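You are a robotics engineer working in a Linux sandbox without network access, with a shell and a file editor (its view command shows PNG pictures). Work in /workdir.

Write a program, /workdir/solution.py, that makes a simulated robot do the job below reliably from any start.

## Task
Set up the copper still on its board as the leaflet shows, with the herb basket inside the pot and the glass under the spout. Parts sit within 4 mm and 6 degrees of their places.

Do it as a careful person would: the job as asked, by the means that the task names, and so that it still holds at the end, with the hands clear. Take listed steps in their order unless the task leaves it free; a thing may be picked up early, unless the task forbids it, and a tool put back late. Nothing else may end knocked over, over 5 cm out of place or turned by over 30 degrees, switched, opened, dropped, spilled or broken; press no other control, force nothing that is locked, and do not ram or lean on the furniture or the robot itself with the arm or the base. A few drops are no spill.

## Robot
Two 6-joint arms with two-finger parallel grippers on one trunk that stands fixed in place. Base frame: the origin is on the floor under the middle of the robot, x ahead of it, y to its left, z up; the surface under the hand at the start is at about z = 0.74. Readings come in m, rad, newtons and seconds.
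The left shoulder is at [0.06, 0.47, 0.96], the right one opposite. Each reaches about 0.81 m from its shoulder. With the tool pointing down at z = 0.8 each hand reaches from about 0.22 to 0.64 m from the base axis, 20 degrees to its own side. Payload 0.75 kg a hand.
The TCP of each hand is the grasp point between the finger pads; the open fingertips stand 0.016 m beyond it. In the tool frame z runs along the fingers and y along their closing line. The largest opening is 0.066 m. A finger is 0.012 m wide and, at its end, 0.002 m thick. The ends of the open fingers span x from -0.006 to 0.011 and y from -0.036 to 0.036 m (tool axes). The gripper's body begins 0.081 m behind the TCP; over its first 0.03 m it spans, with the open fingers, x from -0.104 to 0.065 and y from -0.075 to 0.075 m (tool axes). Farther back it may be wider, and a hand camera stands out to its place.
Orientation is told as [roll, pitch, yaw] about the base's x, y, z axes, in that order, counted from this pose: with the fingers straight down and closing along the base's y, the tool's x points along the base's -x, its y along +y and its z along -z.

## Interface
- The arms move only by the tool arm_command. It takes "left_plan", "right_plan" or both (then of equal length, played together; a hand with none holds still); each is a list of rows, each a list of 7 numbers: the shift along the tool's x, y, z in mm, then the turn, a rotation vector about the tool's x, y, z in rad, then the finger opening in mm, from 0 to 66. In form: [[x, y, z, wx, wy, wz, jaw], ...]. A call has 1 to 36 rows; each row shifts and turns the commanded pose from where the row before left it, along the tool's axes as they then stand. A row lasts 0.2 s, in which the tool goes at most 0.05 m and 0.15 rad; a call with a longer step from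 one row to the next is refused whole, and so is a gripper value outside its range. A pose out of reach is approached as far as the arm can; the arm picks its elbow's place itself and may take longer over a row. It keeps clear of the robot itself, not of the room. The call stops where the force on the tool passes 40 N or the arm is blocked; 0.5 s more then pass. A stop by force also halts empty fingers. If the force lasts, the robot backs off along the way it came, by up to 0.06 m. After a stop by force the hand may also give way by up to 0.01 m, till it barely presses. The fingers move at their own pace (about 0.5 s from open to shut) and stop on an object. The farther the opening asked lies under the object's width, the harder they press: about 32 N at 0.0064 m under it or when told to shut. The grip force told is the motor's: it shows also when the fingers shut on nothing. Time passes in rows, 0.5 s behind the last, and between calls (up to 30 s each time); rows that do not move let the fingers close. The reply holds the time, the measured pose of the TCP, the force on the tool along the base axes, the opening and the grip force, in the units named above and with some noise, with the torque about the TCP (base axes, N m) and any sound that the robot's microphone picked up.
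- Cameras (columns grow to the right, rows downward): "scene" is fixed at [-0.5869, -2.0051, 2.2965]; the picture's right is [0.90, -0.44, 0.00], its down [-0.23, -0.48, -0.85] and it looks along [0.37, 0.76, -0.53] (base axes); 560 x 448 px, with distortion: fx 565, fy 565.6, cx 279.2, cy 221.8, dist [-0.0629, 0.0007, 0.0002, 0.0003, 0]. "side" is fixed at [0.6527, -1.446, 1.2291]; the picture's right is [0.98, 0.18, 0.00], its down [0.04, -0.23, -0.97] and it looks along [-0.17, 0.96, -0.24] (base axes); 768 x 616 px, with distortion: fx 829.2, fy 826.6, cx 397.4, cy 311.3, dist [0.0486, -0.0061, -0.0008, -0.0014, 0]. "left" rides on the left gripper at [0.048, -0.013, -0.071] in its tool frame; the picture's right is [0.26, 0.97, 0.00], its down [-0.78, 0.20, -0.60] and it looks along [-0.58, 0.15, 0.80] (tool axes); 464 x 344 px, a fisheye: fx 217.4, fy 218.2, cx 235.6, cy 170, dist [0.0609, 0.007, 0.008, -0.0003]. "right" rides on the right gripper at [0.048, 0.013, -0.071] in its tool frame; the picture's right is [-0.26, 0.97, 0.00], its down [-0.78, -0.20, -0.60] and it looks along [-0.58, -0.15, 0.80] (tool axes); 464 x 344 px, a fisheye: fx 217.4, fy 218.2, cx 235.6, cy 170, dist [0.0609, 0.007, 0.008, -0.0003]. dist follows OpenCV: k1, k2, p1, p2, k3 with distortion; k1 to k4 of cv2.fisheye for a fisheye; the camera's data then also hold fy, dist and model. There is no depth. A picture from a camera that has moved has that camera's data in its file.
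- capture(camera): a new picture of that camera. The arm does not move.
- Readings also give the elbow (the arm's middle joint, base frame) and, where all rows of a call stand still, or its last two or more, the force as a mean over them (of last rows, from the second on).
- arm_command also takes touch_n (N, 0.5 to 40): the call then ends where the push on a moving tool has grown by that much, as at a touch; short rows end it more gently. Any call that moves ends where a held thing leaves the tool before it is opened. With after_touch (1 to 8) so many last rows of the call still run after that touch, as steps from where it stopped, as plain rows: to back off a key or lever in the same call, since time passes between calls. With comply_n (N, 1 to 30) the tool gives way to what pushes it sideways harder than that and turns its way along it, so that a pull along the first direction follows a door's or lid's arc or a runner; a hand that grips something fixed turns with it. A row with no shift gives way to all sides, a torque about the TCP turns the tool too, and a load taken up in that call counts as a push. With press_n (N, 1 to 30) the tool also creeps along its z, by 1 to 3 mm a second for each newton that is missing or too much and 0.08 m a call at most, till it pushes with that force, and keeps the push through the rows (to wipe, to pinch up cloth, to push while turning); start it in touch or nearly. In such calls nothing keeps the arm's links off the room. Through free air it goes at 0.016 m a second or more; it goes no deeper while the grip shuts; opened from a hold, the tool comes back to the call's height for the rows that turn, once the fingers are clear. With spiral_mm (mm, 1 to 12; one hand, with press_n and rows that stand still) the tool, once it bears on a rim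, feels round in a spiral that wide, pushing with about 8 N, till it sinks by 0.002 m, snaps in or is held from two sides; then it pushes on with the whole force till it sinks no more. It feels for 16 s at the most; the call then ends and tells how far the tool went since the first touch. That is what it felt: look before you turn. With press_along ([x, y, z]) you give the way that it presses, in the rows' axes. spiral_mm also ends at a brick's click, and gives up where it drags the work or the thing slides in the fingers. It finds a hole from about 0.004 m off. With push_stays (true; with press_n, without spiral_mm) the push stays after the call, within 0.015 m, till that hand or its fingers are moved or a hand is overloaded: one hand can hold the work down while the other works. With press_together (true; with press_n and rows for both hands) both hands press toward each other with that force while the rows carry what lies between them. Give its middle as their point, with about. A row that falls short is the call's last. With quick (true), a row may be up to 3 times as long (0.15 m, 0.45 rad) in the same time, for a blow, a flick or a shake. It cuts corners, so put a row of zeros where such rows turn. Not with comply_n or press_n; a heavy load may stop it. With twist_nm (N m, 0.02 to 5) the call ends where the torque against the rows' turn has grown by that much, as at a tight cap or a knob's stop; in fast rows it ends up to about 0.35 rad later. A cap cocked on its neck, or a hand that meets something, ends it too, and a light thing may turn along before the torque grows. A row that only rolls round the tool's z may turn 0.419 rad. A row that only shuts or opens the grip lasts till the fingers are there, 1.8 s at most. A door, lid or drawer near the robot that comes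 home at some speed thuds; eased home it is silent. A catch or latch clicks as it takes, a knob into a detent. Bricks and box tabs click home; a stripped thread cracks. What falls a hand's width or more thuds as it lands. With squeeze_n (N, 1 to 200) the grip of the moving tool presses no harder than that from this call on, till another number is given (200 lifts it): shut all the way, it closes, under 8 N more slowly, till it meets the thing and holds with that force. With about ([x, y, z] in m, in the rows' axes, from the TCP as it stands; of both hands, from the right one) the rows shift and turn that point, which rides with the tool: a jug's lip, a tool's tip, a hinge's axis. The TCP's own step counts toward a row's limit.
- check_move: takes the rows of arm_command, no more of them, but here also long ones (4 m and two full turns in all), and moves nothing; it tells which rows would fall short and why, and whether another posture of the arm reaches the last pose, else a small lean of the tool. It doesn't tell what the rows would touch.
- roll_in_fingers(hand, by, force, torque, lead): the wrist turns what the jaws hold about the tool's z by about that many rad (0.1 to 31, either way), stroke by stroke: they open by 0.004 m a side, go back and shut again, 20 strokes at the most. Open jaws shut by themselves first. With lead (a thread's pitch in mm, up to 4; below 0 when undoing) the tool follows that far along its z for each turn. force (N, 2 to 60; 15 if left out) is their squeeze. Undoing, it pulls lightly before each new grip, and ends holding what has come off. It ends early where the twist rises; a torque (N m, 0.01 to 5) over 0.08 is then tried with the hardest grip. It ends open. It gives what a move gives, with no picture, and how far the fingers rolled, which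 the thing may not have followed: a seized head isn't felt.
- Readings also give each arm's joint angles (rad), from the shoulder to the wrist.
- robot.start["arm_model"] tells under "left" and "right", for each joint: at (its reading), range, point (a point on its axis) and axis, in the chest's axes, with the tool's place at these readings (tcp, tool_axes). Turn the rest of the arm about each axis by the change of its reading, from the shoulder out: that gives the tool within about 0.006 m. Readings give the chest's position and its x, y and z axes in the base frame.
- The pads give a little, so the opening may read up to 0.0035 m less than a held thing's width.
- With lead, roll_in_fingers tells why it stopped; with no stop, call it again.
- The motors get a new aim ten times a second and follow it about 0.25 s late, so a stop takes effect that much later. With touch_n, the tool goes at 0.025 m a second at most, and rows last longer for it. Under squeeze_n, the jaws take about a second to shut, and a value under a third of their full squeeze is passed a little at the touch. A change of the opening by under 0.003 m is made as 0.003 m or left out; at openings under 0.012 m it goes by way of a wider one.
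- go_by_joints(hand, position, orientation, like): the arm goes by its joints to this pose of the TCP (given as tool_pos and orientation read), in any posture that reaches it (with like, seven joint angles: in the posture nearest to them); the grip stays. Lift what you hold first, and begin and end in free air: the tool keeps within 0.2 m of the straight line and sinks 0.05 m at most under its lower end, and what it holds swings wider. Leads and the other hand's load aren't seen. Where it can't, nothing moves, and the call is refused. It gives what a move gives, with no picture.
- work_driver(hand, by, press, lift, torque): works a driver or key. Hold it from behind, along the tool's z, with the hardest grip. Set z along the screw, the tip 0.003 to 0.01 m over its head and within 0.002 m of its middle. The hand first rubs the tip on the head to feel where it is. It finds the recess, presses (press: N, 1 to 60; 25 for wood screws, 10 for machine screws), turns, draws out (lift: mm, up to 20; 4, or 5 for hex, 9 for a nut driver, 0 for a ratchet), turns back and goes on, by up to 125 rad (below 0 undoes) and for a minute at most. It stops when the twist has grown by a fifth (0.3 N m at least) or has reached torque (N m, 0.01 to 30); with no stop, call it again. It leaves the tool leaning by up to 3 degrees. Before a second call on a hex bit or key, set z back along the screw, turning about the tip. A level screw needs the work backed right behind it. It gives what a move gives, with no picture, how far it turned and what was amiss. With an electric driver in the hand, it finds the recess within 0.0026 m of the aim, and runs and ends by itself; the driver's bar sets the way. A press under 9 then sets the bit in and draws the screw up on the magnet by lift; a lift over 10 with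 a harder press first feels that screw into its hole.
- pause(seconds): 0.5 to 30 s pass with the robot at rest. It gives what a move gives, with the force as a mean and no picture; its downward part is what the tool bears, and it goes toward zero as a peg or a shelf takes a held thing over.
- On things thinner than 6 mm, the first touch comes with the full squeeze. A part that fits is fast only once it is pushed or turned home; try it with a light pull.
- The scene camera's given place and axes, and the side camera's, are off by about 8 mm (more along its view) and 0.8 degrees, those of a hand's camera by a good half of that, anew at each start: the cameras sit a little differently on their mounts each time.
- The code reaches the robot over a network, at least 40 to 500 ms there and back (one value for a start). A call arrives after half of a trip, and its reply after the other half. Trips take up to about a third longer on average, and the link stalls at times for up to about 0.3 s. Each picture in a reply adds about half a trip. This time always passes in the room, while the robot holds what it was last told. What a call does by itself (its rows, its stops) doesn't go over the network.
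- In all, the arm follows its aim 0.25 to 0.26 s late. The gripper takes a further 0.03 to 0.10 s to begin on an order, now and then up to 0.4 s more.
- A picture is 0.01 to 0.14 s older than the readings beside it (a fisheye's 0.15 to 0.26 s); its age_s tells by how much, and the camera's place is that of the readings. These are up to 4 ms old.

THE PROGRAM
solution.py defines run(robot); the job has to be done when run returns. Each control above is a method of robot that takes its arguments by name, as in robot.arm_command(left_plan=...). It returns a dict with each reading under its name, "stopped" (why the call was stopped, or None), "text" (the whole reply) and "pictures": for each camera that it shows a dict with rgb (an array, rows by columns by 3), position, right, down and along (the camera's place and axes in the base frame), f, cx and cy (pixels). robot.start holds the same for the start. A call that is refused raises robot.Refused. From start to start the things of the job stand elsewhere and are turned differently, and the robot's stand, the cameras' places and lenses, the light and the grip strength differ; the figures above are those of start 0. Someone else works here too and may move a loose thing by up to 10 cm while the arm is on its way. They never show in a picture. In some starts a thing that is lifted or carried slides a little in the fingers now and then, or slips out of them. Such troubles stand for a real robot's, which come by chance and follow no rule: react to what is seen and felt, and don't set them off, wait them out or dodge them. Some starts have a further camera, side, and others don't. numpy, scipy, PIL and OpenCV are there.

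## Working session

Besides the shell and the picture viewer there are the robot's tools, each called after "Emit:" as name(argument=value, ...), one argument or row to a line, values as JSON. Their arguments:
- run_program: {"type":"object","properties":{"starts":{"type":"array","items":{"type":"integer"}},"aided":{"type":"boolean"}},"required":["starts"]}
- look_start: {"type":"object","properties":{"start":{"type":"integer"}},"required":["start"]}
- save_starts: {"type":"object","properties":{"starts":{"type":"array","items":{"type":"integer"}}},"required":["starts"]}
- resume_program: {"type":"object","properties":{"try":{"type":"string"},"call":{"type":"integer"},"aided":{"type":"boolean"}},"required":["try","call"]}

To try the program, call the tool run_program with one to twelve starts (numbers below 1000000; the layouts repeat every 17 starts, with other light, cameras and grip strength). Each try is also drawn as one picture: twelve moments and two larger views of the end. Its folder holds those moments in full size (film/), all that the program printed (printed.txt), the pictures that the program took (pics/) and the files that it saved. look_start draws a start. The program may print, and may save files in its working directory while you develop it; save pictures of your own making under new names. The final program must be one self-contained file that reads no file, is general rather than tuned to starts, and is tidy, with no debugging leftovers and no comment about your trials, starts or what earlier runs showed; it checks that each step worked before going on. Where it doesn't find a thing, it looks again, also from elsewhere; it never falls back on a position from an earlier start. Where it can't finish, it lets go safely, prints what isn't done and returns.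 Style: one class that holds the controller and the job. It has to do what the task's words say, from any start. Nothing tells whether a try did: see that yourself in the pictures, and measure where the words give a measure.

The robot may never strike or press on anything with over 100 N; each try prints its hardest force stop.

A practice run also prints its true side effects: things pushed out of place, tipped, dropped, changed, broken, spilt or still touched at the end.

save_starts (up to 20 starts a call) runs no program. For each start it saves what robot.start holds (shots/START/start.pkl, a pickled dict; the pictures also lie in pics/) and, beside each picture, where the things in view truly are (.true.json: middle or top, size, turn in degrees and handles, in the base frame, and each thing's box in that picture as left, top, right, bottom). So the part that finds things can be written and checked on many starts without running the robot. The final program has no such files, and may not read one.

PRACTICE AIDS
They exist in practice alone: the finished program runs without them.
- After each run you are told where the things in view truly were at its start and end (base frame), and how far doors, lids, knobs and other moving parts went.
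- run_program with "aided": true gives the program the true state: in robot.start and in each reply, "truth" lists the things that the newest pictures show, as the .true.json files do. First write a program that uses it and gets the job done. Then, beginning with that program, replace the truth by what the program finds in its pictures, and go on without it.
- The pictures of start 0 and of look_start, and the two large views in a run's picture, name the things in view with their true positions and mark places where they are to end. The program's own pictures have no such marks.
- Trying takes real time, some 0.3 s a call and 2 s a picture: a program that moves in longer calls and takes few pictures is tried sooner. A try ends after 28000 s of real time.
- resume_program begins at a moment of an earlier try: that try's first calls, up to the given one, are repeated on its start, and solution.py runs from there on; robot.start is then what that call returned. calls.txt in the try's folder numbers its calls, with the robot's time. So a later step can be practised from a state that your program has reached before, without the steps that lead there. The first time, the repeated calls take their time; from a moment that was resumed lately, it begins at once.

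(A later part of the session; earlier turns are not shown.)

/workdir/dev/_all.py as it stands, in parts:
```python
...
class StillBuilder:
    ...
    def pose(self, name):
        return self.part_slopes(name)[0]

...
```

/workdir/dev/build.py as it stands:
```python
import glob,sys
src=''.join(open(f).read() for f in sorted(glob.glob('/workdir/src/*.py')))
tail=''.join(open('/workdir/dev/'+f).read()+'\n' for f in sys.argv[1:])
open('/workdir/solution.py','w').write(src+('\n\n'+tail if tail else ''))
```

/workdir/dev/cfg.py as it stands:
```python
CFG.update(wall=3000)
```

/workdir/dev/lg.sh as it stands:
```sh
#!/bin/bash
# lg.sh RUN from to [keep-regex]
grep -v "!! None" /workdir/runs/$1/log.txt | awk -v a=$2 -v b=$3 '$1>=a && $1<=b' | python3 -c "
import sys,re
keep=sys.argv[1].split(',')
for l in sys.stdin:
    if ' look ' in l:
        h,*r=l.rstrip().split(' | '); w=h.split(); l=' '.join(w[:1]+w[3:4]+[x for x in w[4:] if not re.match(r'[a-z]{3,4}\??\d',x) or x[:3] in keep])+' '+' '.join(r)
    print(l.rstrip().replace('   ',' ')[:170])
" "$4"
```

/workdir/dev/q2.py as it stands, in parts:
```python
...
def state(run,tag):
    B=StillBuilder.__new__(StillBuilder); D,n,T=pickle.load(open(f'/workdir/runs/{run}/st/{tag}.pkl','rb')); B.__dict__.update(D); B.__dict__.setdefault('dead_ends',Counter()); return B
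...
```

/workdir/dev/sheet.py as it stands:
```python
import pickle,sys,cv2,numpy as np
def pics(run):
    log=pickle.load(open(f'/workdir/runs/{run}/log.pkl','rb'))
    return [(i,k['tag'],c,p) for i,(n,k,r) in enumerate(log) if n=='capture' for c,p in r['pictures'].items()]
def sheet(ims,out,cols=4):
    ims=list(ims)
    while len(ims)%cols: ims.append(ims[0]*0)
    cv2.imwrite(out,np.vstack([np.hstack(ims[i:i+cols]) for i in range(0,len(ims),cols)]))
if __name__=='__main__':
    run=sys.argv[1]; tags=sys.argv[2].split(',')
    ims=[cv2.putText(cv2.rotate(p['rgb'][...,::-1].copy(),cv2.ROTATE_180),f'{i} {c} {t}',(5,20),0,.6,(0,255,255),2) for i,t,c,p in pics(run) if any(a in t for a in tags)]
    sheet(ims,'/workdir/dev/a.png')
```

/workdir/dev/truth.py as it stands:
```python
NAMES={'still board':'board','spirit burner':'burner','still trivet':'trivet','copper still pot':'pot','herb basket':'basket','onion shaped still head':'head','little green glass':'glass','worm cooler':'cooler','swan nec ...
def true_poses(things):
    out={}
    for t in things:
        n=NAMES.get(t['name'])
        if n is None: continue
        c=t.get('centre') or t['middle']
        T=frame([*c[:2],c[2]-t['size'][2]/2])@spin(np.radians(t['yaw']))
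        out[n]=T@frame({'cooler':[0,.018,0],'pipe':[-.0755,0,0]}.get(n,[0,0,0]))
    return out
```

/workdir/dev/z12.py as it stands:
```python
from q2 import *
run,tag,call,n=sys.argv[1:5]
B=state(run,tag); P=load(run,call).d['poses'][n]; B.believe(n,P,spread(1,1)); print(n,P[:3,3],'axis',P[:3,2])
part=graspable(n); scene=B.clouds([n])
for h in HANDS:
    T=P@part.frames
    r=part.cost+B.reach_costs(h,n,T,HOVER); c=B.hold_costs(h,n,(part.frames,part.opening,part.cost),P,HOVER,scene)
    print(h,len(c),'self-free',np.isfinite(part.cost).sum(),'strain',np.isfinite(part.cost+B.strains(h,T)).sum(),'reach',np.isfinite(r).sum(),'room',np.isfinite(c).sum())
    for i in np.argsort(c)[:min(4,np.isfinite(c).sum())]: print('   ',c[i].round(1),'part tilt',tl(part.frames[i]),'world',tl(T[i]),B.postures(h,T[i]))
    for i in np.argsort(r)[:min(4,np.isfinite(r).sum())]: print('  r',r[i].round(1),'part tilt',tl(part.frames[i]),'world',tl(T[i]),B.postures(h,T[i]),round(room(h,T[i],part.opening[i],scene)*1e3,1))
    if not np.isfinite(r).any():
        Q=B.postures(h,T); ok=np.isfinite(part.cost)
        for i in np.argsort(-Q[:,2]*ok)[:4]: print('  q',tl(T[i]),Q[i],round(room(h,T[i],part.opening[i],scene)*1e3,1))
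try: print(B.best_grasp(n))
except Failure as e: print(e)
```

```bash
cd /workdir; cat src/4_vision.py; sed -n 1,40p src/1_geometry.py
```

```text
# ---------------------------------------------------------------- pictures

def project(lens, points):
    """Fisheye pixels of points given in the camera's frame."""
    radius = np.hypot(points[..., 0], points[..., 1]) + 1e-12
    angle = np.arctan2(radius, points[..., 2])
    a2, (k1, k2, k3, k4) = angle * angle, (float(k) for k in lens["dist"])
    scale = angle * (1 + a2 * (k1 + a2 * (k2 + a2 * (k3 + a2 * k4)))) / radius
    return np.stack([lens["f"] * scale * points[..., 0] + lens["cx"],
                     lens["fy"] * scale * points[..., 1] + lens["cy"]], -1)


def camera_frame(picture):
    axes = np.transpose([picture["right"], picture["down"], picture["along"]])
    return frame(picture["position"], Rotation.from_matrix(axes).as_matrix())


def sample(image, pixels, how=cv2.INTER_LINEAR):
    return cv2.remap(image, pixels.astype(np.float32), None, how)


def make_view(picture):
    image = picture["rgb"].astype(np.float32)
    rows, columns = np.indices(image.shape[:2])
    lit = np.hypot(columns - picture["cx"], rows - picture["cy"]) < 1.17 * picture["f"]
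    lit[:2], lit[-2:], lit[:, :2], lit[:, -2:] = False, False, False, False
    return SimpleNamespace(lens=picture, image=image, usable=lit.astype(np.uint8), edges={})


def mask_fingers(view, mount, width):
    hidden = np.zeros_like(view.usable)
    for model, pose in hand_pieces(inverse(mount), width)[1:]:
        for hull in model.hulls:
            pixels = np.round(project(view.lens, apply(pose, hull))).astype(np.int32)
            cv2.fillConvexPoly(hidden, cv2.convexHull(pixels), 1)
    view.usable = view.usable & (1 - cv2.dilate(hidden, np.ones((5, 5))))
    view.edges = {}


def in_view(view, points):
    """Which points, given in the camera's frame, fall on usable pixels."""
    if not len(points):
        return np.zeros(0, bool)
    return sample(view.usable, project(view.lens, points)[None], cv2.INTER_NEAREST)[0] > 0


def visible_edges(view, model, pose, others, spacing=3.0):
    """Unhidden edge points of a shape at `pose` in the camera's frame, and their normals."""
    eye = inverse(pose)[:3, 3]
    points, normals, outward = contour(model, eye)
    keep = np.flatnonzero(in_view(view, apply(pose, points)))
    lifted = points + 0.45 * MM * outward + 0.3 * MM * normals + 1.2 * MM * unit(eye - points)
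    keep = keep[~blocked(model, eye, lifted[keep])]
    cells = (project(view.lens, apply(pose, points[keep])) / spacing).astype(int) @ [1, 4096]
    keep = keep[np.unique(cells, return_index=True)[1]]
    for other, other_pose, margin in others:
        step = inverse(other_pose) @ pose
        keep = keep[~blocked(other, apply(step, eye), apply(step, lifted[keep]), margin)]
    return points[keep], normals[keep]


def edge_strength(view, blur):
    """How near each pixel lies to an edge, from 0 to 255, for eight directions of its normal."""
    if blur not in view.edges:
        smooth = cv2.GaussianBlur(view.image, None, 0.7)
        dx, dy = (cv2.Sobel(smooth, cv2.CV_32F, 1 - k, k, scale=1 / 8) for k in (0, 1))
        xx, xy, yy = (dx * dx).sum(2), (dx * dy).sum(2), (dy * dy).sum(2)
        size, angle = np.sqrt(xx + yy), np.arctan2(2 * xy, xx - yy) / 2
        pixels = np.dstack(np.indices(size.shape)[::-1])
        step = np.dstack([np.cos(angle), np.sin(angle)])
        crest = (size >= sample(size, pixels + step)) & (size >= sample(size, pixels - step)) & (view.usable > 0)
        layers = []
        for k in range(8):
            along = crest & (np.abs(wrapped(angle - k * np.pi / 8, np.pi)) < 0.33)
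            near = [cv2.distanceTransform((~(along & (size > level))).astype(np.uint8), cv2.DIST_L2, 3)
                    for level in (5, 12)]
            layers.append(np.minimum(near, 1e3))
        for width in (1.3, 3.0):
            view.edges[width] = np.uint8([255 * np.exp(-0.5 * (near / width) ** 2).mean(0) for near in layers])
    return view.edges[blur]


def edge_scores(view, pose, points, normals, twists, blur):
    """The mean edge strength under a contour, for each of many twists of its pose."""
    turns = pose[:3, :3] @ Rotation.from_rotvec(twists[:, 3:]).as_matrix()
    moved = (points @ turns.transpose(0, 2, 1) + apply(pose, twists[:, None, :3])).astype(np.float32)
    across = project(view.lens, apply(pose, points + MM * normals)) - project(view.lens, apply(pose, points))
    layer = np.round(np.arctan2(across[:, 1], across[:, 0]) / (np.pi / 8)).astype(int) % 8
    pixels = np.clip(np.round(project(view.lens, moved)).astype(int), 0, np.array(view.usable.shape[::-1]) - 1)
    return edge_strength(view, blur)[layer, pixels[..., 1], pixels[..., 0]].mean(1) / 255


def resolution(view, pose, points):
    """Pixels per metre at each point; up close, no finer than the shapes are true."""
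    return np.minimum(view.lens["f"] / np.linalg.norm(apply(pose, points), axis=1), 1.6 / MM)


def edge_candidates(view, pose, points, normals, reach):
    """For each contour point, the offsets in pixels and the weights of the picture's edges across it."""
    middle = apply(pose, points)
    across = normals @ pose[:3, :3].T / resolution(view, pose, points)[:, None]
    along = np.cross(unit(middle), across)
    steps = np.arange(-reach - 1, reach + 1.01, 0.5)
    line = middle[:, None] + steps[:, None] * across[:, None]
    pixels = [project(view.lens, line + s * along[:, None]) for s in (-1, 0, 1)]
    colours = sum(sample(view.image, p, cv2.INTER_CUBIC) for p in pixels) / 3
    slope = np.linalg.norm(colours[:, 2:] - colours[:, :-2], axis=-1)
    before, peak, after = slope[:, :-2], slope[:, 1:-1], slope[:, 2:]
    offsets = steps[2:-2] + 0.25 * (before - after) / np.minimum(before - 2 * peak + after, -1e-6)
    usable = sample(view.usable, pixels[1], cv2.INTER_NEAREST)[:, 2:-2] > 0
    peak = np.where((peak > before) & (peak >= after) & usable, peak, 0)
    best = np.argsort(-peak, 1)[:, :3]
    peak = np.take_along_axis(peak, best, 1)
    weights = np.minimum(peak / 16, 1) ** 2 * np.sqrt(peak / (peak[:, :1] + 1e-6))
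    return np.take_along_axis(offsets, best, 1), weights


def pixel_slopes(view, pose, points, normals):
    """How far each contour point moves across its edge, in pixels, for a twist of the pose."""
    return resolution(view, pose, points)[:, None] * np.c_[normals, np.cross(points, normals)]


def coarse_twist(view, pose, points, normals, prior, doubt):
    """Searches the twists that the prior allows for the one that lays the contour on edges."""
    random = np.random.default_rng(0)
    pick = random.permutation(len(points))[:140]
    root = np.linalg.cholesky(prior)
    draws = random.normal(size=(int(np.clip(60 * doubt ** 1.5, 200, 3000)), 6)) * 1.3
    draws[0] = 0
    scatter = min(0.5, 3 / doubt)
    for blur in (3.0, 3.0, 3.0, 1.3, 1.3):
        scores = edge_scores(view, pose, points[pick], normals[pick], draws @ root.T, blur)
        best = draws[np.argsort(0.002 * (draws ** 2).sum(1) - scores)[:12]]
        draws = np.r_[best, np.repeat(best, 25, 0) + scatter * random.normal(size=(300, 6))]
        scatter *= 0.7
    return root @ best[0]


def fit_in_views(model, pose, views, screens, deviations):
    """Searches round a pose, shifting a shape and turning it about its middle, for edges in several views at once."""
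    random, middle = np.random.default_rng(0), (model.low + model.high) / 2
    for scale in (1, 1, 0.7, 0.5, 0.35, 0.25, 0.15, 0.1):
        twists = scale * deviations * random.normal(size=(400, 6))
        twists[0] = 0
        twists[:, :3] += middle - Rotation.from_rotvec(twists[:, 3:]).apply(middle)
        scores = np.zeros(len(twists))
        for view, others in zip(views, screens):
            local = inverse(view.camera) @ pose
            points, normals = visible_edges(view, model, local, others, 5.0)
            if len(points) > 8:
                scores += edge_scores(view, local, points, normals, twists, 3.0 if scale > 0.3 else 1.3)
        pose = pose @ nudge(twists[np.argsort(-scores)[:3]].mean(0))
    return pose


def fit_shape(view, model, pose, prior, others=()):
    """Fits a shape's pose in the camera's frame to the picture's edges, given a covariance for it."""
    points, normals = visible_edges(view, model, pose, others)
    if len(points) < 14:
        return None
    slopes = pixel_slopes(view, pose, points, normals)
    doubt = np.sqrt(((slopes @ prior) * slopes).sum(1).mean())
    start, stiffness = pose, np.linalg.inv(prior)
    stages = [(3, (1.3, 0.9, 0.7, 0.7))]
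    if doubt > 1.5:
        pose = pose @ nudge(coarse_twist(view, pose, points, normals, prior, doubt))
        stages = [(6, (3, 2.2, 1.6))] * (2 if doubt > 8 else 1) + stages
    for reach, widths in stages:
        if pose is not start:
            points, normals = visible_edges(view, model, pose, others)
            if len(points) < 14:
                return None
        offsets, weights = edge_candidates(view, pose, points, normals, reach)
        # A seventh unknown lets the whole outline swell, as blur and glare make it do.
        slopes = np.c_[pixel_slopes(view, pose, points, normals), np.ones(len(points))]
        step, so_far = np.zeros(7), gap(start, pose)
        for width in widths:
            match = weights * np.exp(-0.5 * ((offsets - (slopes @ step)[:, None]) / width) ** 2)
            trust = match.sum(1) / (match.sum(1) + 0.15)
            target = (match * offsets).sum(1) / (match.sum(1) + 1e-9)
            weighted = slopes.T * trust / (0.4 + width) ** 2
            information = weighted @ slopes + np.diag([0, 0, 0, 0, 0, 0, 16])
            step = np.linalg.solve(information + block_diag(stiffness, 0),
                                   weighted @ target - np.r_[stiffness @ so_far, 0])
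        pose = pose @ nudge(step[:6])
    total = gap(start, pose)
    return SimpleNamespace(
        pose=pose, count=len(points), support=np.minimum(match.sum(1), 1).mean(), pull=stiffness @ total,
        surprise=np.sqrt(total @ stiffness @ total), doubt=doubt,
        information=information[:6, :6] - np.outer(information[6, :6], information[6, :6]) / information[6, 6])


# Colours against the table's: log(red / green), log(green / blue), log(brightness), and their deviations.
COLOURS = {
    "dark wood": [(0.27, 0.19, -0.5), (0.08, 0.1, 0.3)],
    "pale wood": [(0.16, 0.27, 0.0), (0.06, 0.08, 0.25)],
    "copper": [(0.52, 0.42, -0.55), (0.17, 0.15, 0.6)],
    "brass": [(0.18, 0.65, -0.42), (0.09, 0.22, 0.5)],
    "iron": [(0.02, 0.0, -1.0), (0.08, 0.08, 0.35)],
    "green": [(-0.27, 0.09, -0.33), (0.13, 0.1, 0.3)],
    "white": [(-0.05, -0.08, 0.38), (0.07, 0.08, 0.15)],
}
CELL = 4 * MM


def colour_features(view):
    """The picture's colours against those of the bare table, or None if it shows too little table."""
    smooth = np.log(cv2.GaussianBlur(view.image, None, 0.8) + 8)
    table = np.mgrid[0.28:0.72:0.01, -0.6:0.6:0.01, TABLE:1:1].reshape(3, -1).T
    table = apply(inverse(view.camera), table)
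    table = table[in_view(view, table)]
    if len(table) < 100:
        return None
    colours = sample(smooth, project(view.lens, table)[None])[0]
    tint = np.ptp(colours, axis=1)
    red, green, blue = np.moveaxis(smooth - np.median(colours[tint < np.percentile(tint, 60)], 0), -1, 0)
    return np.dstack([red - green, green - blue, (red + green + blue) / 3])


def colour_volumes(views, colours, low, high):
    """For each colour, how much the views show it along their rays through each cell over the table."""
    size = np.ceil((high - low) / CELL).astype(int)
    cells = np.moveaxis(np.indices(size, np.float32), 0, -1) * np.float32(CELL) + np.float32(low)
    sums = {colour: np.zeros(size, np.float32) for colour in colours}
    weights = np.full(size, 0.1, np.float32)
    for view in views:
        features = colour_features(view)
        if features is None:
            continue
        deviations = {colour: (features - np.float32(COLOURS[colour][0])) / np.float32(COLOURS[colour][1])
                      for colour in colours}
        likeness = {colour: np.exp(-0.25 * (off ** 4).sum(-1) ** 0.7) for colour, off in deviations.items()}
        back = np.float32(inverse(view.camera))
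        for i, layer in enumerate(cells):
            local = apply(back, layer)
            pixels = project(view.lens, local)
            weight = sample(view.usable, pixels, cv2.INTER_NEAREST) / (0.4 + 8 * (local ** 2).sum(-1))
            weights[i] += weight
            for colour in colours:
                sums[colour][i] += weight * sample(likeness[colour], pixels)
    return {colour: total / weights for colour, total in sums.items()}


def likely_places(model, poses, volume, low, count):
    """The poses at which a shape is best filled by a colour and not surrounded by it."""
    random = np.random.default_rng(0)
    around = random.uniform(model.low - 0.014, model.high + 0.014, (3000, 3))
    around = around[np.abs(distance_to(model, around) - 0.011) < 0.003][:150]
    inside = random.uniform(model.low, model.high, (40000, 3))
    inside = inside[distance_to(model, inside) < 0][:150]
    pad = int(np.linalg.norm(np.maximum(model.high, -model.low)) / CELL) + 6
    layers = np.ascontiguousarray(np.pad(volume, [(pad, pad), (pad, pad), (0, 0)]).transpose(2, 0, 1))
    rows, columns, levels = volume.shape
    scores = np.zeros((len(poses), rows, columns), np.float32)
    for score, pose in zip(scores, poses):
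        for points, sign in ((inside, 1), (around, -1)):
            cells = np.round((apply(pose, points) - UP * low[2]) / CELL).astype(int)
            cells = cells[(cells[:, 2] >= 0) & (cells[:, 2] < levels)]
            for i, j, k in cells:
                score += sign / len(cells) * layers[k, pad + i:pad + i + rows, pad + j:pad + j + columns]
    places = []
    while len(places) < count and scores.max() > 0.03:
        best, i, j = np.unravel_index(scores.argmax(), scores.shape)
        places.append((scores[best, i, j], frame([low[0] + i * CELL, low[1] + j * CELL, 0]) @ poses[best]))
        alike = [np.linalg.norm(gap(poses[best], pose)[3:]) < 0.4 for pose in poses]
        scores[alike, max(i - 5, 0):i + 6, max(j - 5, 0):j + 6] = 0
    return places
"""Sets up the copper still on its board, in the order of the leaflet.

The hand cameras are matched against outline models of the parts. One Kalman
filter holds the errors of both arms and the poses of all parts. One hand
carries a part while the other hand's camera watches it go into its seat.
"""
from collections import Counter
from contextlib import suppress
from itertools import product
from types import SimpleNamespace

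import cv2
import numpy as np
from scipy.interpolate import CubicSpline
from scipy.linalg import block_diag
from scipy.sparse.csgraph import dijkstra
from scipy.spatial import ConvexHull, cKDTree
from scipy.spatial.transform import Rotation

MM = 1e-3
DEG = np.pi / 180
UP = np.array([0.0, 0.0, 1.0])
TABLE = 0.74


# ---------------------------------------------------------------- frames

def unit(v):
    return v / (np.linalg.norm(v, axis=-1, keepdims=True) + 1e-12)


def skew(v):
    return np.array([[0, -v[2], v[1]], [v[2], 0, -v[0]], [-v[1], v[0], 0]])


def rotation(v):
    return cv2.Rodrigues(np.array(v, float))[0]


def frame(position=(0, 0, 0), axes=np.eye(3)):
```

```bash
cd /workdir; python dev/build.py tail_log.py; wc -l solution.py; (nohup bash -c 'for i in $(seq 1 400); do ps -eo rss,cmd --sort=-rss | head -9 | awk "NR>1{printf \"%d \", \$1/1024}"; free -m | awk "NR==2{print \" used\", \$3}"; sleep 10; done' > dev/mem.txt 2>&1 &); free -m
```

```text
2521 solution.py
               total        used        free      shared  buff/cache   available
Mem:            3984         420        3421          13         425        3564
Swap:              0           0           0
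```

Emit:
run_program(
  starts=[136,137,139,142,143,144,146,151],
  aided=true,
)

```text
start 136: the program ran to its end; ended at 1062 s after 535 calls; force stops 0; side effects: none; picture: runs/032_start136/film.png
truly, at the start (base frame, m): still board middle [0.473, -0.024, 0.798], turned -165.0 degrees; spirit burner middle [0.437, 0.195, 0.761], turned -146.0 degrees; still trivet middle [0.335, 0.319, 0.773], turned -83.0 degrees; copper still pot middle [0.519, 0.336, 0.792], turned -175.0 degrees; herb basket middle [0.747, 0.358, 0.772], turned -114.0 degrees; onion shaped still head middle [0.662, 0.184, 0.791], turned -108.0 degrees; little green glass middle [0.349, -0.208, 0.767], turned -179.0 degrees; worm cooler middle [0.421, -0.415, 0.788], turned -83.0 degrees; swan neck pipe middle [0.545, -0.333, 0.82], turned -86.0 degrees; dial thermometer middle [0.636, -0.302, 0.761], turned 118.0 degrees; thermometer holder middle [0.465, -0.285, 0.753], turned -90.0 degrees
truly, at the end (base frame, m): still board middle [0.472, -0.023, 0.798], turned -164.0 degrees; spirit burner middle [0.551, -0.019, 0.779], turned 101.0 degrees; still trivet middle [0.552, -0.019, 0.791], turned -44.0 degrees; copper still pot middle [0.553, -0.019, 0.868], turned -134.0 degrees; herb basket middle [0.553, -0.02, 0.914], turned -105.0 degrees; onion shaped still head middle [0.552, -0.02, 0.959], turned -131.0 degrees; little green glass middle [0.378, 0.007, 0.785], turned -119.0 degrees; worm cooler middle [0.394, -0.046, 0.888], turned -165.0 degrees; swan neck pipe middle [0.479, -0.041, 0.988], turned -164.0 degrees; dial thermometer middle [0.553, -0.02, 1.057], turned 98.0 degrees; thermometer holder middle [0.465, -0.285, 0.753],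 turned -90.0 degrees; pipe rest middle [0.545, -0.338, 0.791], turned -86.0 degrees
The still is set up.
home: 9 wall 1255

start 137: the program ran to its end; ended at 921 s after 492 calls; force stops 0; side effects: none; picture: runs/032_start137/film.png
truly, at the start (base frame, m): still board middle [0.455, -0.055, 0.798], turned 29.0 degrees; spirit burner middle [0.342, 0.153, 0.761], turned 18.0 degrees; still trivet middle [0.346, 0.271, 0.773], turned 90.0 degrees; copper still pot middle [0.504, 0.234, 0.792], turned 118.0 degrees; herb basket middle [0.556, 0.416, 0.772], turned 111.0 degrees; onion shaped still head middle [0.671, 0.261, 0.791], turned -100.0 degrees; little green glass middle [0.362, -0.316, 0.767], turned -22.0 degrees; worm cooler middle [0.384, -0.43, 0.788], turned -99.0 degrees; swan neck pipe middle [0.605, -0.342, 0.82], turned -70.0 degrees; dial thermometer middle [0.496, -0.432, 0.761], turned -24.0 degrees; thermometer holder middle [0.465, -0.285, 0.753], turned -90.0 degrees; pipe rest middle [0.606, -0.346, 0.791], turned -70.0 degrees
truly, at the end (base frame, m): still board middle [0.455, -0.056, 0.798], turned 29.0 degrees; spirit burner middle [0.377, -0.078, 0.779], turned 133.0 degrees; still trivet middle [0.378, -0.079, 0.791], turned 149.0 degrees; copper still pot middle [0.379, -0.08, 0.868], turned 126.0 degrees; herb basket middle [0.378, -0.08, 0.914], turned 116.0 degrees; onion shaped still head middle [0.38, -0.08, 0.959], turned -107.0 degrees; little green glass middle [0.554, -0.064, 0.785], turned 129.0 degrees; worm cooler middle [0.525, -0.016, 0.888], turned 27.0 degrees; swan neck pipe middle [0.445, -0.041, 0.988], turned 30.0 degrees; dial thermometer middle [0.378, -0.079, 1.057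], turned -52.0 degrees; thermometer holder middle [0.465, -0.285, 0.753], turned -90.0 degrees
Trouble with the cooler: the cooler is not where it was
The still is set up.
home: 9 wall 1090

start 139: the program ran to its end; ended at 3183 s after 1206 calls; force stops 0; side effects: none; picture: runs/032_start139/film.png
truly, at the start (base frame, m): still board middle [0.495, -0.178, 0.798], turned 177.0 degrees; spirit burner middle [0.447, 0.342, 0.761], turned 155.0 degrees; still trivet middle [0.461, 0.216, 0.773], turned -98.0 degrees; copper still pot middle [0.565, 0.023, 0.792], turned -19.0 degrees; herb basket middle [0.305, 0.223, 0.772], turned -101.0 degrees; onion shaped still head middle [0.42, 0.045, 0.791], turned 69.0 degrees; little green glass middle [0.288, 0.03, 0.767], turned 141.0 degrees; worm cooler middle [0.335, -0.469, 0.788], turned -127.0 degrees; swan neck pipe middle [0.539, -0.409, 0.82], turned -93.0 degrees; dial thermometer middle [0.466, -0.448, 0.761], turned -77.0 degrees; thermometer holder middle [0.415, -0.335, 0.753], turned -90.0 degrees
truly, at the end (base frame, m): still board middle [0.494, -0.178, 0.798], turned 177.0 degrees; spirit burner middle [0.571, -0.2, 0.779], turned 40.0 degrees; still trivet middle [0.571, -0.199, 0.791], turned 177.0 degrees; copper still pot middle [0.572, -0.199, 0.868], turned 1.0 degrees; herb basket middle [0.572, -0.198, 0.914], turned -116.0 degrees; onion shaped still head middle [0.573, -0.198, 0.959], turned 38.0 degrees; little green glass middle [0.416, -0.117, 0.785], turned -67.0 degrees; worm cooler middle [0.413, -0.173, 0.888], turned 177.0 degrees; swan neck pipe middle [0.497, -0.194, 0.988], turned 178.0 degrees; dial thermometer middle [0.466, -0.448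, 0.761], turned -77.0 degrees; thermometer holder middle [0.415, -0.335, 0.753], turned -90.0 degrees; pipe rest middle [0.538, -0.413, 0.791], turned -93.0 degrees
Trouble with the thermometer: no hand can bring the thermometer to its place
Trouble with the thermometer: no hand can bring the thermometer to its place
Trouble with the thermometer: no hand can bring the thermometer to its place
Trouble with the thermometer: no hand can bring the thermometer to its place
Trouble with the thermometer: no hand can bring the thermometer to its place
Trouble with the thermometer: no hand can bring the thermometer to its place
Trouble with the thermometer: no hand can bring the thermometer to its place
Trouble with the thermometer: no hand can bring the thermometer to its place
Trouble with the thermometer: no hand can bring the thermometer to its place
Trouble with the thermometer: no hand can bring the thermometer to its place
Trouble with the thermometer: no hand can bring the thermometer to its place
Trouble with the thermometer: no hand can bring the thermometer to its place
Trouble with the thermometer: no hand can bring the thermometer to its place
Trouble with the thermometer: no hand can bring the thermometer to its place
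home: 8 wall 3046

start 142: the program ran to its end; ended at 816 s after 445 calls; force stops 0; side effects: none; picture: runs/032_start142/film.png
truly, at the start (base frame, m): still board middle [0.487, -0.122, 0.798], turned -86.0 degrees; spirit burner middle [0.561, 0.362, 0.761], turned 150.0 degrees; still trivet middle [0.354, 0.275, 0.773], turned 8.0 degrees; copper still pot middle [0.533, 0.155, 0.792], turned -4.0 degrees; herb basket middle [0.313, 0.073, 0.772], turned 103.0 degrees; onion shaped still head middle [0.698, 0.218, 0.791], turned 40.0 degrees; little green glass middle [0.415, 0.097, 0.767], turned 156.0 degrees; worm cooler middle [0.468, -0.506, 0.788], turned 167.0 degrees; swan neck pipe middle [0.607, -0.425, 0.82], turned -97.0 degrees; dial thermometer middle [0.385, -0.354, 0.761], turned 55.0 degrees; thermometer holder middle [0.465, -0.335, 0.753], turned -90.0 degrees
truly, at the end (base frame, m): still board middle [0.487, -0.122, 0.798], turned -86.0 degrees; spirit burner middle [0.498, -0.042, 0.779], turned 91.0 degrees; still trivet middle [0.5, -0.042, 0.791], turned -86.0 degrees; copper still pot middle [0.501, -0.043, 0.868], turned 34.0 degrees; herb basket middle [0.501, -0.042, 0.914], turned 54.0 degrees; onion shaped still head middle [0.501, -0.042, 0.959], turned 18.0 degrees; little green glass middle [0.437, -0.207, 0.785], turned 85.0 degrees; worm cooler middle [0.493, -0.204, 0.888], turned -85.0 degrees; swan neck pipe middle [0.506, -0.117, 0.988], turned -87.0 degrees; dial thermometer middle [0.501, -0.042, 1.057], turned 148.0 degrees; thermometer holder middle [0.465, -0.335, 0.753], turned -90.0 degrees
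The still is set up.
home: 9 wall 988

start 143: the program ran to its end; ended at 1069 s after 515 calls; force stops 0; side effects: none; picture: runs/032_start143/film.png
truly, at the start (base frame, m): still board middle [0.551, 0.07, 0.798], turned 2.0 degrees; spirit burner middle [0.44, 0.241, 0.761], turned -7.0 degrees; still trivet middle [0.32, 0.136, 0.773], turned 6.0 degrees; copper still pot middle [0.594, 0.274, 0.792], turned 83.0 degrees; herb basket middle [0.471, 0.346, 0.772], turned -176.0 degrees; onion shaped still head middle [0.732, 0.405, 0.791], turned -30.0 degrees; little green glass middle [0.508, -0.265, 0.767], turned -163.0 degrees; worm cooler middle [0.342, -0.315, 0.788], turned 35.0 degrees; swan neck pipe middle [0.598, -0.172, 0.82], turned -98.0 degrees; dial thermometer middle [0.51, -0.387, 0.761], turned -133.0 degrees; thermometer holder middle [0.465, -0.185, 0.753], turned -90.0 degrees; pipe rest middle [0.597, -0.177, 0.791], turned -98.0 degrees
truly, at the end (base frame, m): still board middle [0.551, 0.07, 0.798], turned 2.0 degrees; spirit burner middle [0.472, 0.085, 0.779], turned -54.0 degrees; still trivet middle [0.472, 0.084, 0.791], turned 2.0 degrees; copper still pot middle [0.473, 0.084, 0.868], turned 62.0 degrees; herb basket middle [0.474, 0.084, 0.914], turned 134.0 degrees; onion shaped still head middle [0.473, 0.085, 0.959], turned -39.0 degrees; little green glass middle [0.635, 0.018, 0.785], turned 162.0 degrees; worm cooler middle [0.633, 0.074, 0.888], turned 1.0 degrees; swan neck pipe middle [0.549, 0.088, 0.988], turned 3.0 degrees; dial thermometer middle [0.474, 0.086, 1.057], turned -160.0 degrees
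Trouble with the cooler: the cooler is not where it was
The still is set up.
home: 9 wall 1240

start 144: the program ran to its end; ended at 1066 s after 551 calls; force stops 0; side effects: none; picture: runs/032_start144/film.png
truly, at the start (base frame, m): still board middle [0.442, -0.005, 0.798], turned 177.0 degrees; spirit burner middle [0.393, 0.255, 0.761], turned -26.0 degrees; still trivet middle [0.318, 0.365, 0.773], turned -165.0 degrees; copper still pot middle [0.579, 0.311, 0.792], turned -1.0 degrees; herb basket middle [0.635, 0.195, 0.772], turned -70.0 degrees; onion shaped still head middle [0.61, 0.492, 0.791], turned 93.0 degrees; little green glass middle [0.318, -0.146, 0.767], turned -106.0 degrees; worm cooler middle [0.43, -0.37, 0.788], turned -110.0 degrees; swan neck pipe middle [0.588, -0.234, 0.82], turned -74.0 degrees; dial thermometer middle [0.388, -0.218, 0.761], turned 173.0 degrees; thermometer holder middle [0.465, -0.185, 0.753], turned -90.0 degrees; pipe rest middle [0.589, -0.238, 0.791], turned -74.0 degrees
truly, at the end (base frame, m): still board middle [0.399, 0.074, 0.798], turned 175.0 degrees; spirit burner middle [0.475, 0.05, 0.779], turned -177.0 degrees; still trivet middle [0.474, 0.05, 0.791], turned -65.0 degrees; copper still pot middle [0.475, 0.051, 0.868], turned -25.0 degrees; herb basket middle [0.476, 0.05, 0.914], turned -84.0 degrees; onion shaped still head middle [0.476, 0.051, 0.959], turned 77.0 degrees; little green glass middle [0.321, 0.137, 0.785], turned -133.0 degrees; worm cooler middle [0.318, 0.081, 0.888], turned 176.0 degrees; swan neck pipe middle [0.401, 0.057, 0.988], turned 176.0 degrees; dial thermometer middle [0.477, 0.051, 1.057], turned 123.0 degrees
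Trouble with the burner: the board seems to have moved
The still is set up.
home: 9 wall 1298

start 146: the program ran to its end; ended at 1121 s after 512 calls; force stops 0; side effects: none; picture: runs/032_start146/film.png
truly, at the start (base frame, m): still board middle [0.454, -0.006, 0.798], turned 85.0 degrees; spirit burner middle [0.295, 0.16, 0.761], turned 69.0 degrees; still trivet middle [0.337, 0.321, 0.773], turned 122.0 degrees; copper still pot middle [0.515, 0.322, 0.792], turned -156.0 degrees; herb basket middle [0.422, 0.47, 0.772], turned 51.0 degrees; onion shaped still head middle [0.661, 0.133, 0.791], turned -153.0 degrees; little green glass middle [0.301, -0.063, 0.767], turned -118.0 degrees; worm cooler middle [0.371, -0.381, 0.788], turned 88.0 degrees; swan neck pipe middle [0.561, -0.354, 0.82], turned -98.0 degrees; dial thermometer middle [0.63, -0.023, 0.761], turned 12.0 degrees; thermometer holder middle [0.465, -0.235, 0.753], turned -90.0 degrees
truly, at the end (base frame, m): still board middle [0.454, -0.006, 0.798], turned 85.0 degrees; spirit burner middle [0.429, -0.083, 0.779], turned 67.0 degrees; still trivet middle [0.429, -0.083, 0.791], turned -35.0 degrees; copper still pot middle [0.43, -0.084, 0.868], turned -120.0 degrees; herb basket middle [0.431, -0.084, 0.914], turned -94.0 degrees; onion shaped still head middle [0.43, -0.083, 0.959], turned 178.0 degrees; little green glass middle [0.516, 0.071, 0.785], turned -25.0 degrees; worm cooler middle [0.461, 0.076, 0.888], turned 86.0 degrees; swan neck pipe middle [0.436, -0.008, 0.988], turned 85.0 degrees; dial thermometer middle [0.429, -0.084, 1.057], turned -58.0 degrees; thermometer holder middle [0.465, -0.235, 0.753], turned -90.0 degrees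; pipe rest middle [0.56, -0.36, 0.791], turned -97.0 degrees
The still is set up.
home: 9 wall 1317

start 151: the program ran to its end; ended at 1139 s after 700 calls; force stops 0; side effects: none; picture: runs/032_start151/film.png
truly, at the start (base frame, m): still board middle [0.444, -0.044, 0.798], turned -92.0 degrees; spirit burner middle [0.3, 0.045, 0.761], turned 149.0 degrees; still trivet middle [0.338, 0.31, 0.773], turned 124.0 degrees; copper still pot middle [0.501, 0.233, 0.792], turned -74.0 degrees; herb basket middle [0.504, 0.419, 0.772], turned 70.0 degrees; onion shaped still head middle [0.632, -0.028, 0.791], turned 172.0 degrees; little green glass middle [0.295, -0.236, 0.767], turned -4.0 degrees; worm cooler middle [0.37, -0.447, 0.788], turned 27.0 degrees; swan neck pipe middle [0.673, -0.265, 0.82], turned -86.0 degrees; dial thermometer middle [0.62, -0.113, 0.761], turned 13.0 degrees; thermometer holder middle [0.465, -0.285, 0.753], turned -90.0 degrees; pipe rest middle [0.674, -0.27, 0.791], turned -86.0 degrees
truly, at the end (base frame, m): still board middle [0.444, -0.044, 0.798], turned -92.0 degrees; spirit burner middle [0.465, 0.034, 0.779], turned -161.0 degrees; still trivet middle [0.465, 0.033, 0.791], turned 28.0 degrees; copper still pot middle [0.465, 0.034, 0.868], turned -91.0 degrees; herb basket middle [0.464, 0.033, 0.914], turned 129.0 degrees; onion shaped still head middle [0.464, 0.033, 0.959], turned 136.0 degrees; little green glass middle [0.387, -0.124, 0.785], turned 106.0 degrees; worm cooler middle [0.442, -0.126, 0.888], turned -92.0 degrees; swan neck pipe middle [0.462, -0.043, 0.988], turned -92.0 degrees; dial thermometer middle [0.463, 0.033, 1.057], turned 34.0 degrees; thermometer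 holder middle [0.465, -0.285, 0.753], turned -90.0 degrees
The still is set up.
home: 9 wall 1372
```

```bash
cd /workdir/dev; export OMP_NUM_THREADS=1 OPENBLAS_NUM_THREADS=1; sort -k10 -n mem.txt | awk '{print}' | tail -2; awk '{if($1>m)m=$1}END{print m}' mem.txt; python sum.py 032_start139; grep -n "===== therm" ../runs/032_start139/log.txt; ls ../runs/032_start139/st | tr '\n' ' '; ls -d ../runs/*start{3,20,37,54,71,88,105,122,139} 2>/dev/null
```

```text
428 383 338 336 335 334 330 330  used 2805
432 429 383 381 338 336 334 334  used 2962
432
## 032_start139
  46 burn 144s low1 slide0 sup71/84 (-0.2 -0.3 -0.3) 46:l15; 59:SET_; 69:r15
  106 triv 141s low1 slide0 sup74/83 (0.5 1.0 -0.6) yaw -0.0 106:l0; 121:SET_; 133:r30
  182 pot 82s low1 slide2 sup22/83 (0.3 0.1 0.7) 182:r75
  224 bask 144s low3 slide5 sup43/75 (0.2 0.4 0.6) 224:r75
  321 head 97s low2 slide0 sup68/75 (0.2 0.5 -0.1) 321:r30
  381 glas 94s low1 slide0 sup68/91 (-0.4 0.7 -0.1) 381:r15
  432 cool 97s low1 slide0 sup73/88 (-0.6 -0.5 0.0) yaw -0.1 432:r7
  491 pipe 80s low1 slide2 sup82/88 (-0.1 0.5 -0.0) yaw 0.3 491:r23
  534 ther 2196s low0 slide0 sup10/40  536:no hand can bring thermometer to i; 541:FIND; 552:no hand can bring thermometer to i; 557:FIND; 598:FIND; 648:no hand can bring thermometer to i; 654:FIND; 665:no hand can bring thermometer to i; 671:FIND
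   1206 3183 END wall 3046 mem 424
326:534 t987 ===== thermometer wall 1189
basket.pkl burner.pkl c106.pkl c1073.pkl c1173.pkl c1189.pkl c1206.pkl c121.pkl c133.pkl c150.pkl c182.pkl c198.pkl c224.pkl c246.pkl c321.pkl c339.pkl c381.pkl c397.pkl c432.pkl c445.pkl c46.pkl c491.pkl c507.pkl c534.pkl c541.pkl c557.pkl c59.pkl c654.pkl c671.pkl c687.pkl c69.pkl c786.pkl c803.pkl c820.pkl c84.pkl c920.pkl c973.pkl cooler.pkl drives.pkl end.pkl glass.pkl head.pkl pipe.pkl pot.pkl thermometer.pkl trivet.pkl ../runs/002_start3
../runs/005_start3
../runs/006_start3
../runs/007_start3
../runs/008_start3
../runs/009_start3
../runs/015_start3
../runs/022_start20
../runs/024_start54
../runs/027_start105
../runs/031_start122
../runs/032_start139
```

```bash
cd /workdir/dev; export OMP_NUM_THREADS=1 OPENBLAS_NUM_THREADS=1; ./lg.sh 032_start139 530 560 the,res; python z12.py 032_start139 c534 533 thermometer; for r in 022_start20 024_start54 027_start105 031_start122; do grep -A3 "===== therm" ../runs/$r/log.txt | head -3; done
```

```text
530 t984 jaw r 27 -> 27.4 F 0.0
531 r rest82 seat (-0.4 0.6 -0.4) yaw 0.3 lean 0.9 true z920 tilt 0 d(5.8 6.2 -0.2)
532 t987 INSPECT pipe
533 r rest80 seat (-0.5 0.5 -0.7) yaw 0.3 lean 1.0 true z920 tilt 0 d(5.6 6.2 -0.5)
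534 l seat (-0.1 0.5 -0.0) yaw 0.3 lean 0.4 true z920 tilt 0 d(6.0 6.1 0.2)
534 t987 ===== thermometer wall 1189
534 t987 MEASURE thermometer
536 r ther?41 lean 0.0 true z740 tilt 0 d(369.3 -24.3 0.0)
536 t995 watch az -5 dip 31 d 0.21
536 in watch Failure('the left camera finds no place to look from')
536 t995 LOSE thermometer
536 t995 FAIL in advance Failure('no hand can bring the thermometer to its place')
536 t995 RECOVER
537 t997 jaw l 66 -> 65.9 F 0.0
539 t1005 jaw r 66 -> 65.9 F 0.2
541 t1013 FIND_AGAIN thermometer
543 r
543 t1019 watch az -5 dip 45 d 0.29
544 t1022  drive r 1 err (-3.5 2.0 -4.6) 0.9deg F(-7.8 2.2 -2.4)
545 r
545 t1022 watch az 26 dip 30 d 0.24
547 r
547 t1028 watch az -34 dip 30 d 0.24
547 t1028 MEASURE thermometer
549 t1047  drive r 3 err (-2.5 2.0 5.3) 0.6deg F(5.9 9.8 -0.3)
550 r ther?52/5 lean 180.0 true z740 tilt 0 d(291.6 388.3 42.0)
550 t1047 watch az -12 dip 28 d 0.32
552 l rest68 ther?31 lean 180.0 true z740 tilt 0 d(291.6 388.3 42.0)
552 t1054 watch az -56 dip 16 d 0.32
552 t1054 LOSE thermometer
552 t1054 FAIL in advance Failure('no hand can bring the thermometer to its place')
552 t1054 RECOVER
553 t1058 jaw l 66 -> 65.9 F 0.0
556 t1068 jaw r 66 -> 65.9 F 0.1
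557 t1076 FIND_AGAIN thermometer
559 r
559 t1082 watch az -5 dip 45 d 0.29
thermometer [ 0.84 -0.47  0.74] axis [0. 0. 1.]
left 936 self-free 888 strain 0 reach 0 room 0
  q 75 [ 0.81  1.49  0.2   1.17  0.38 -1.24] -79.7
  q 90 [ 0.79  1.54  0.2   1.86  0.55 -1.91] -87.0
  q 15 [ 0.89  1.36  0.2  -0.08  1.83 -0.3 ] -88.3
  q 8 [ 0.88  1.35  0.2  -0.04  1.71 -0.3 ] -83.3
right 936 self-free 888 strain 0 reach 0 room 0
  q 75 [-0.01  1.27  0.85  3.12  0.29 -3.13] -19.4
  q 82 [-0.01  1.32  0.84  3.12  0.47 -3.13] -22.7
  q 75 [ 0.04  1.28  0.83 -2.6   0.32  2.66] -28.6
  q 75 [-0.05  1.28  0.83  2.55  0.32 -2.63] -9.9
no hand can bring the thermometer to its place
582 t1249 ===== thermometer wall 1380
582 t1249 PICK right thermometer tilt 45 at (0.0 0.0 36.5) from (47.3 -44.8 74.0) q (-0.3 0.7 1.7 0.7 1.3 -2.5)
586 t1269  look r rest87 boar76 pipe67 cool82 ther73 hold84 lean 0.1 | true z740 tilt 0 d(7.4 0.2 -0.1)
516 t1048 ===== thermometer wall 2048
516 t1048 PICK right thermometer tilt 45 at (0.0 0.0 36.5) from (46.9 -44.6 74.0) q (-0.3 0.7 1.7 0.7 1.3 -2.5)
519 t1064  look r rest86 boar87 pipe90 pot88 cool83 head76 ther80 hold89 lean 0.0 | true z740 tilt 0 d(2.7 1.9 -0.1)
619 t1086 ===== thermometer wall 1365
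619 t1086 PICK right thermometer tilt 53 at (0.0 0.0 36.5) from (45.7 -44.4 74.0) q (-0.3 0.8 1.7 0.8 1.3 -2.5)
622 t1100  look r rest75 boar81 pipe84 pot75 cool81 triv94 head65 ther78 hold86 lean 0.0 | true z740 tilt 0 d(-9.0 3.5 -0.1)
```

```bash
cd /workdir/dev; export OMP_NUM_THREADS=1 OPENBLAS_NUM_THREADS=1; ./lg.sh 032_start139 0 50 the | cut -c1-250 | tail -22; cat z14.py; cat v.py; ls ../runs/032_start139/v | sort -n | head -30 | tr '\n' ' '; grep -n "ther" ../runs/032_start139/log.txt | grep " look " | awk '$1+0>0' | sed -n 1,80p | awk '{print $1,$4; for(i=5;i<=NF;i++) if($i ~ /^ther/) print $i}' | tr '\n' ' '
```

```text
2 t2 SURVEY
2 t2 TOUR
46 t108 ===== burner wall 150
46 t108 PICK left burner tilt 15 at (0.0 0.0 20.0) from (44.9 35.2 74.0) q (0.3 0.5 2.0 -0.0 0.4 0.1)
48 l lean 0.0 true z740 tilt 0 d(2.3 10.4 -0.0)
50 l lean 0.0 true z740 tilt 0 d(2.3 10.4 -0.0)
from q2 import *
run,tag,a,b,name=sys.argv[1:6]
B=state(run,tag); views=[]
for c in range(int(a),int(b)+1):
    try: v=load(run,c)
    except FileNotFoundError: continue
    mask_fingers(v,v.d['mount'],v.d['width'][v.d['hand']]); views.append(v)
print(len(views),'last',B.last_seen[name][:3,3])
po=B.places_of
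def spy(*a):
    t=time.time()
    for x in po(*a):
        if x[2]>.4: print(f'{time.time()-t:.0f}s',np.round(x[:3],2),x[3][:3,3].round(3),round(np.degrees(lean(x[3]))),B.may_rest(name,x[3]))
        yield x
B.places_of=spy
np.set_printoptions(precision=3)
t=time.time(); B.search([name],views,fallen=True); print(time.time()-t,B.anchor.get(name))
try: h,n,i=B.best_grasp(name); print(h,apply(PARTS[n].frames[i],PAD),tl(B.pose(n)@PARTS[n].frames[i]))
except Failure as e: print(e)
from lib import *
# python v.py RUN call[:crop] ...   overlays of the filter's poses
def load(run,c):
    d=pickle.load(open(f'/workdir/runs/{run}/v/{c}.pkl','rb')); L=d['lens']; L['rgb']=cv2.imdecode(L['rgb'],1)
    v=make_view(L); v.camera=d['camera']; v.d=d; return v
def draw(v,s=2,names=None,dots=True,label=''):
    d=v.d; back=inverse(v.camera); items=[]
    if dots:
      for n,P in d['poses'].items():
        if names and n not in names: continue
        others=[(SHAPES[m],back@Q,.0003) for m,Q in d['poses'].items() if m!=n]
        p,_=visible_edges(v,SHAPES[n],back@P,others,4.0)
        items.append((apply(back@P,p),(0,255,0) if n!=d['active'] else (255,0,255)))
    return overlay(v,items,s,label)
def crop(v,im,s,point,half):
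    u=project(v.lens,apply(inverse(v.camera),np.array(point))); H,W=im.shape[:2]
    x,y=int(W-u[0]*s),int(H-u[1]*s); x=np.clip(x,half,W-half); y=np.clip(y,half,H-half)
    return im[y-half:y+half,x-half:x+half].copy()
if __name__=='__main__':
    run=sys.argv[1]; ims=[]
    for a in sys.argv[2:]:
        a=a.split(':'); v=load(run,a[0].rstrip('n')); dots=not a[0].endswith('n')
        if len(a)==1: ims.append(draw(v,1.5,dots=dots,label=a[0]))
        else:
            s=float(a[3]) if len(a)>3 else 3; P=v.d['poses'][a[1]]
            im=crop(v,draw(v,s,dots=dots),s,apply(P,UP*float(a[2])*MM),250); ims.append(cv2.putText(im,a[0],(5,20),0,.55,(0,255,255),2))
    cols=3 if ims[0].shape[1]<600 else 2
    while len(ims)%cols and len(ims)>cols: ims.append(0*ims[0])
    cv2.imwrite('/workdir/dev/a.png',np.concatenate([np.concatenate(ims[i:i+cols],1) for i in range(0,len(ims),cols)]))
48.pkl 50.pkl 53.pkl 56.pkl 59.pkl 61.pkl 64.pkl 67.pkl 69.pkl 72.pkl 74.pkl 76.pkl 81.pkl 84.pkl 86.pkl 88.pkl 93.pkl 95.pkl 97.pkl 98.pkl 100.pkl 101.pkl 103.pkl 105.pkl 106.pkl 109.pkl 111.pkl 114.pkl 118.pkl 121.pkl 328:536 r ther?41 346:550 r ther?52/5 348:552 l ther?31 411:645 l ther57 413:648 r ther?10 430:663 r ther?24 432:665 l ther?40 449:680 r ther?40 451:682 l ther?41 519:777 l ther?36 522:780 r ther?39 539:795 r ther?36 541:797 l ther?26 558:812 r ther?44 560:814 l ther?35 630:912 l ther58 632:914 r ther?45 671:965 l ther?41 673:967 r ther?25 745:1065 l ther?46 747:1067 r ther54 817:1165 l ther?50 819:1167 r ther61 835:1181 l ther?40 837:1184 r ther?21 852:1198 r ther?45 854:1200 l ther?35 
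```

```bash
cd /workdir/dev; export OMP_NUM_THREADS=1 OPENBLAS_NUM_THREADS=1; ls ../runs/032_start139/pics | head -50 | tr '\n' ' '; cat lib.py | head -40; grep -n "" ../runs/032_start139/calls.txt | sed -n 1,12p | cut -c1-120; python - <<'E'
from q2 import *
B=state('032_start139','c46'); print({n:B.pose(n)[:3,3].round(3).tolist() for n in B.anchor}); print(B.unproven)
B=state('032_start139','end'); print(np.round(B.mirages['thermometer'],3))
E
```

```text
000_left.json 000_left.png 000_right.json 000_right.png 000_scene.json 000_scene.png 000_side.json 000_side.png 008_left.json 008_left.png 010_left.json 010_left.png 013_left.json 013_left.png 015_left.json 015_left.png 018_left.json 018_left.png 020_left.json 020_left.png 023_left.json 023_left.png 025_left.json 025_left.png 028_left.json 028_left.png 030_left.json 030_left.png 035_right.json 035_right.png 037_right.json 037_right.png 040_right.json 040_right.png 042_right.json 042_right.png 045_right.json 045_right.png 047_right.json 047_right.png 050_right.json 050_right.png 052_right.json 052_right.png 055_right.json 055_right.png 057_right.json 057_right.png 062_left.json 062_left.png import glob,pickle,sys,time
sys.path.insert(0,'/workdir/dev')
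_src=''.join(open(_f).read() for _f in sorted(glob.glob('/workdir/src/*.py'))); open('/workdir/dev/_all.py','w').write(_src)
exec(compile(_src,'/workdir/dev/_all.py','exec'))
from sheet import sheet
np.set_printoptions(precision=2,suppress=True,linewidth=190)
NS=SimpleNamespace
exec(open('/workdir/dev/truth.py').read())
def overlay(view,items,s=2,label='',mask=False,gamma=1):
    im=((view.image[...,::-1]/255)**gamma*255).astype(np.uint8)
    if mask: im[view.usable==0,2]=np.maximum(im[view.usable==0,2],170)
    im=cv2.resize(im,None,fx=s,fy=s,interpolation=cv2.INTER_CUBIC)
    for X,c in items:
        for u in project(view.lens,X): cv2.circle(im,tuple(np.round(((u+.5)*s-.5)*16).astype(int)),12,c,-1,shift=4)
    return cv2.putText(cv2.rotate(im,cv2.ROTATE_180),label,(5,20),0,.55,(0,255,255),2)
def layout(s):
    import json; out={}
    for f in glob.glob(f'/workdir/shots/{s}/pics/*.true.json'):
        j=json.load(open(f)); out.update(true_poses(j if isinstance(j,list) else j['things']))
    return out
def restore(run,tag):
    B=StillBuilder.__new__(StillBuilder); D,n,truth=pickle.load(open(f'/workdir/runs/{run}/st/{tag}.pkl','rb')); B.__dict__.update(unproven=set(),mirages={n:[] for n in SHAPES},easy_torque=dict.fromkeys(HANDS,EASY_TORQUE)); B.__dict__.update(D); B.truth=truth; return B
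1:1 0.9 s go_by_joints
2:2 1.8 s go_by_joints
3:3 6.6 s arm_command
4:4 10.6 s arm_command
5:5 15.6 s arm_command
6:6 15.8 s capture
7:7 19.1 s arm_command
8:8 19.4 s capture
9:9 22.4 s arm_command
10:10 22.7 s capture
11:11 26.2 s arm_command
12:12 26.4 s capture
{'board': [0.501, -0.171, 0.74], 'rest': [0.546, -0.406, 0.74], 'pot': [0.571, 0.032, 0.74], 'cooler': [0.357, -0.475, 0.74], 'head': [0.424, 0.054, 0.74], 'pipe': [0.549, -0.326, 0.752], 'trivet': [0.464, 0.225, 0.74], 'basket': [0.307, 0.232, 0.74], 'burner': [0.449, 0.352, 0.74], 'glass': [0.292, 0.037, 0.74], 'holder': [0.422, -0.329, 0.74], 'thermometer': [0.835, -0.472, 0.74]}
{'head', 'pipe', 'glass', 'basket', 'thermometer', 'burner', 'trivet', 'pot', 'holder', 'rest', 'cooler'}
[[ 0.83 -0.47  0.74]
 [ 0.76 -0.06  0.78]
 [ 0.78  0.05  0.78]
 [ 0.76 -0.03  0.78]
 [ 0.75 -0.07  0.78]
 [ 0.78  0.16  0.74]
 [ 0.76 -0.04  0.78]
 [ 0.76 -0.04  0.78]
 [ 0.77  0.07  0.8 ]
 [ 0.74  0.08  0.76]
 [ 0.74  0.04  0.78]
 [ 0.77  0.06  0.79]
 [ 0.77  0.    0.78]
 [ 0.75 -0.06  0.78]]
```

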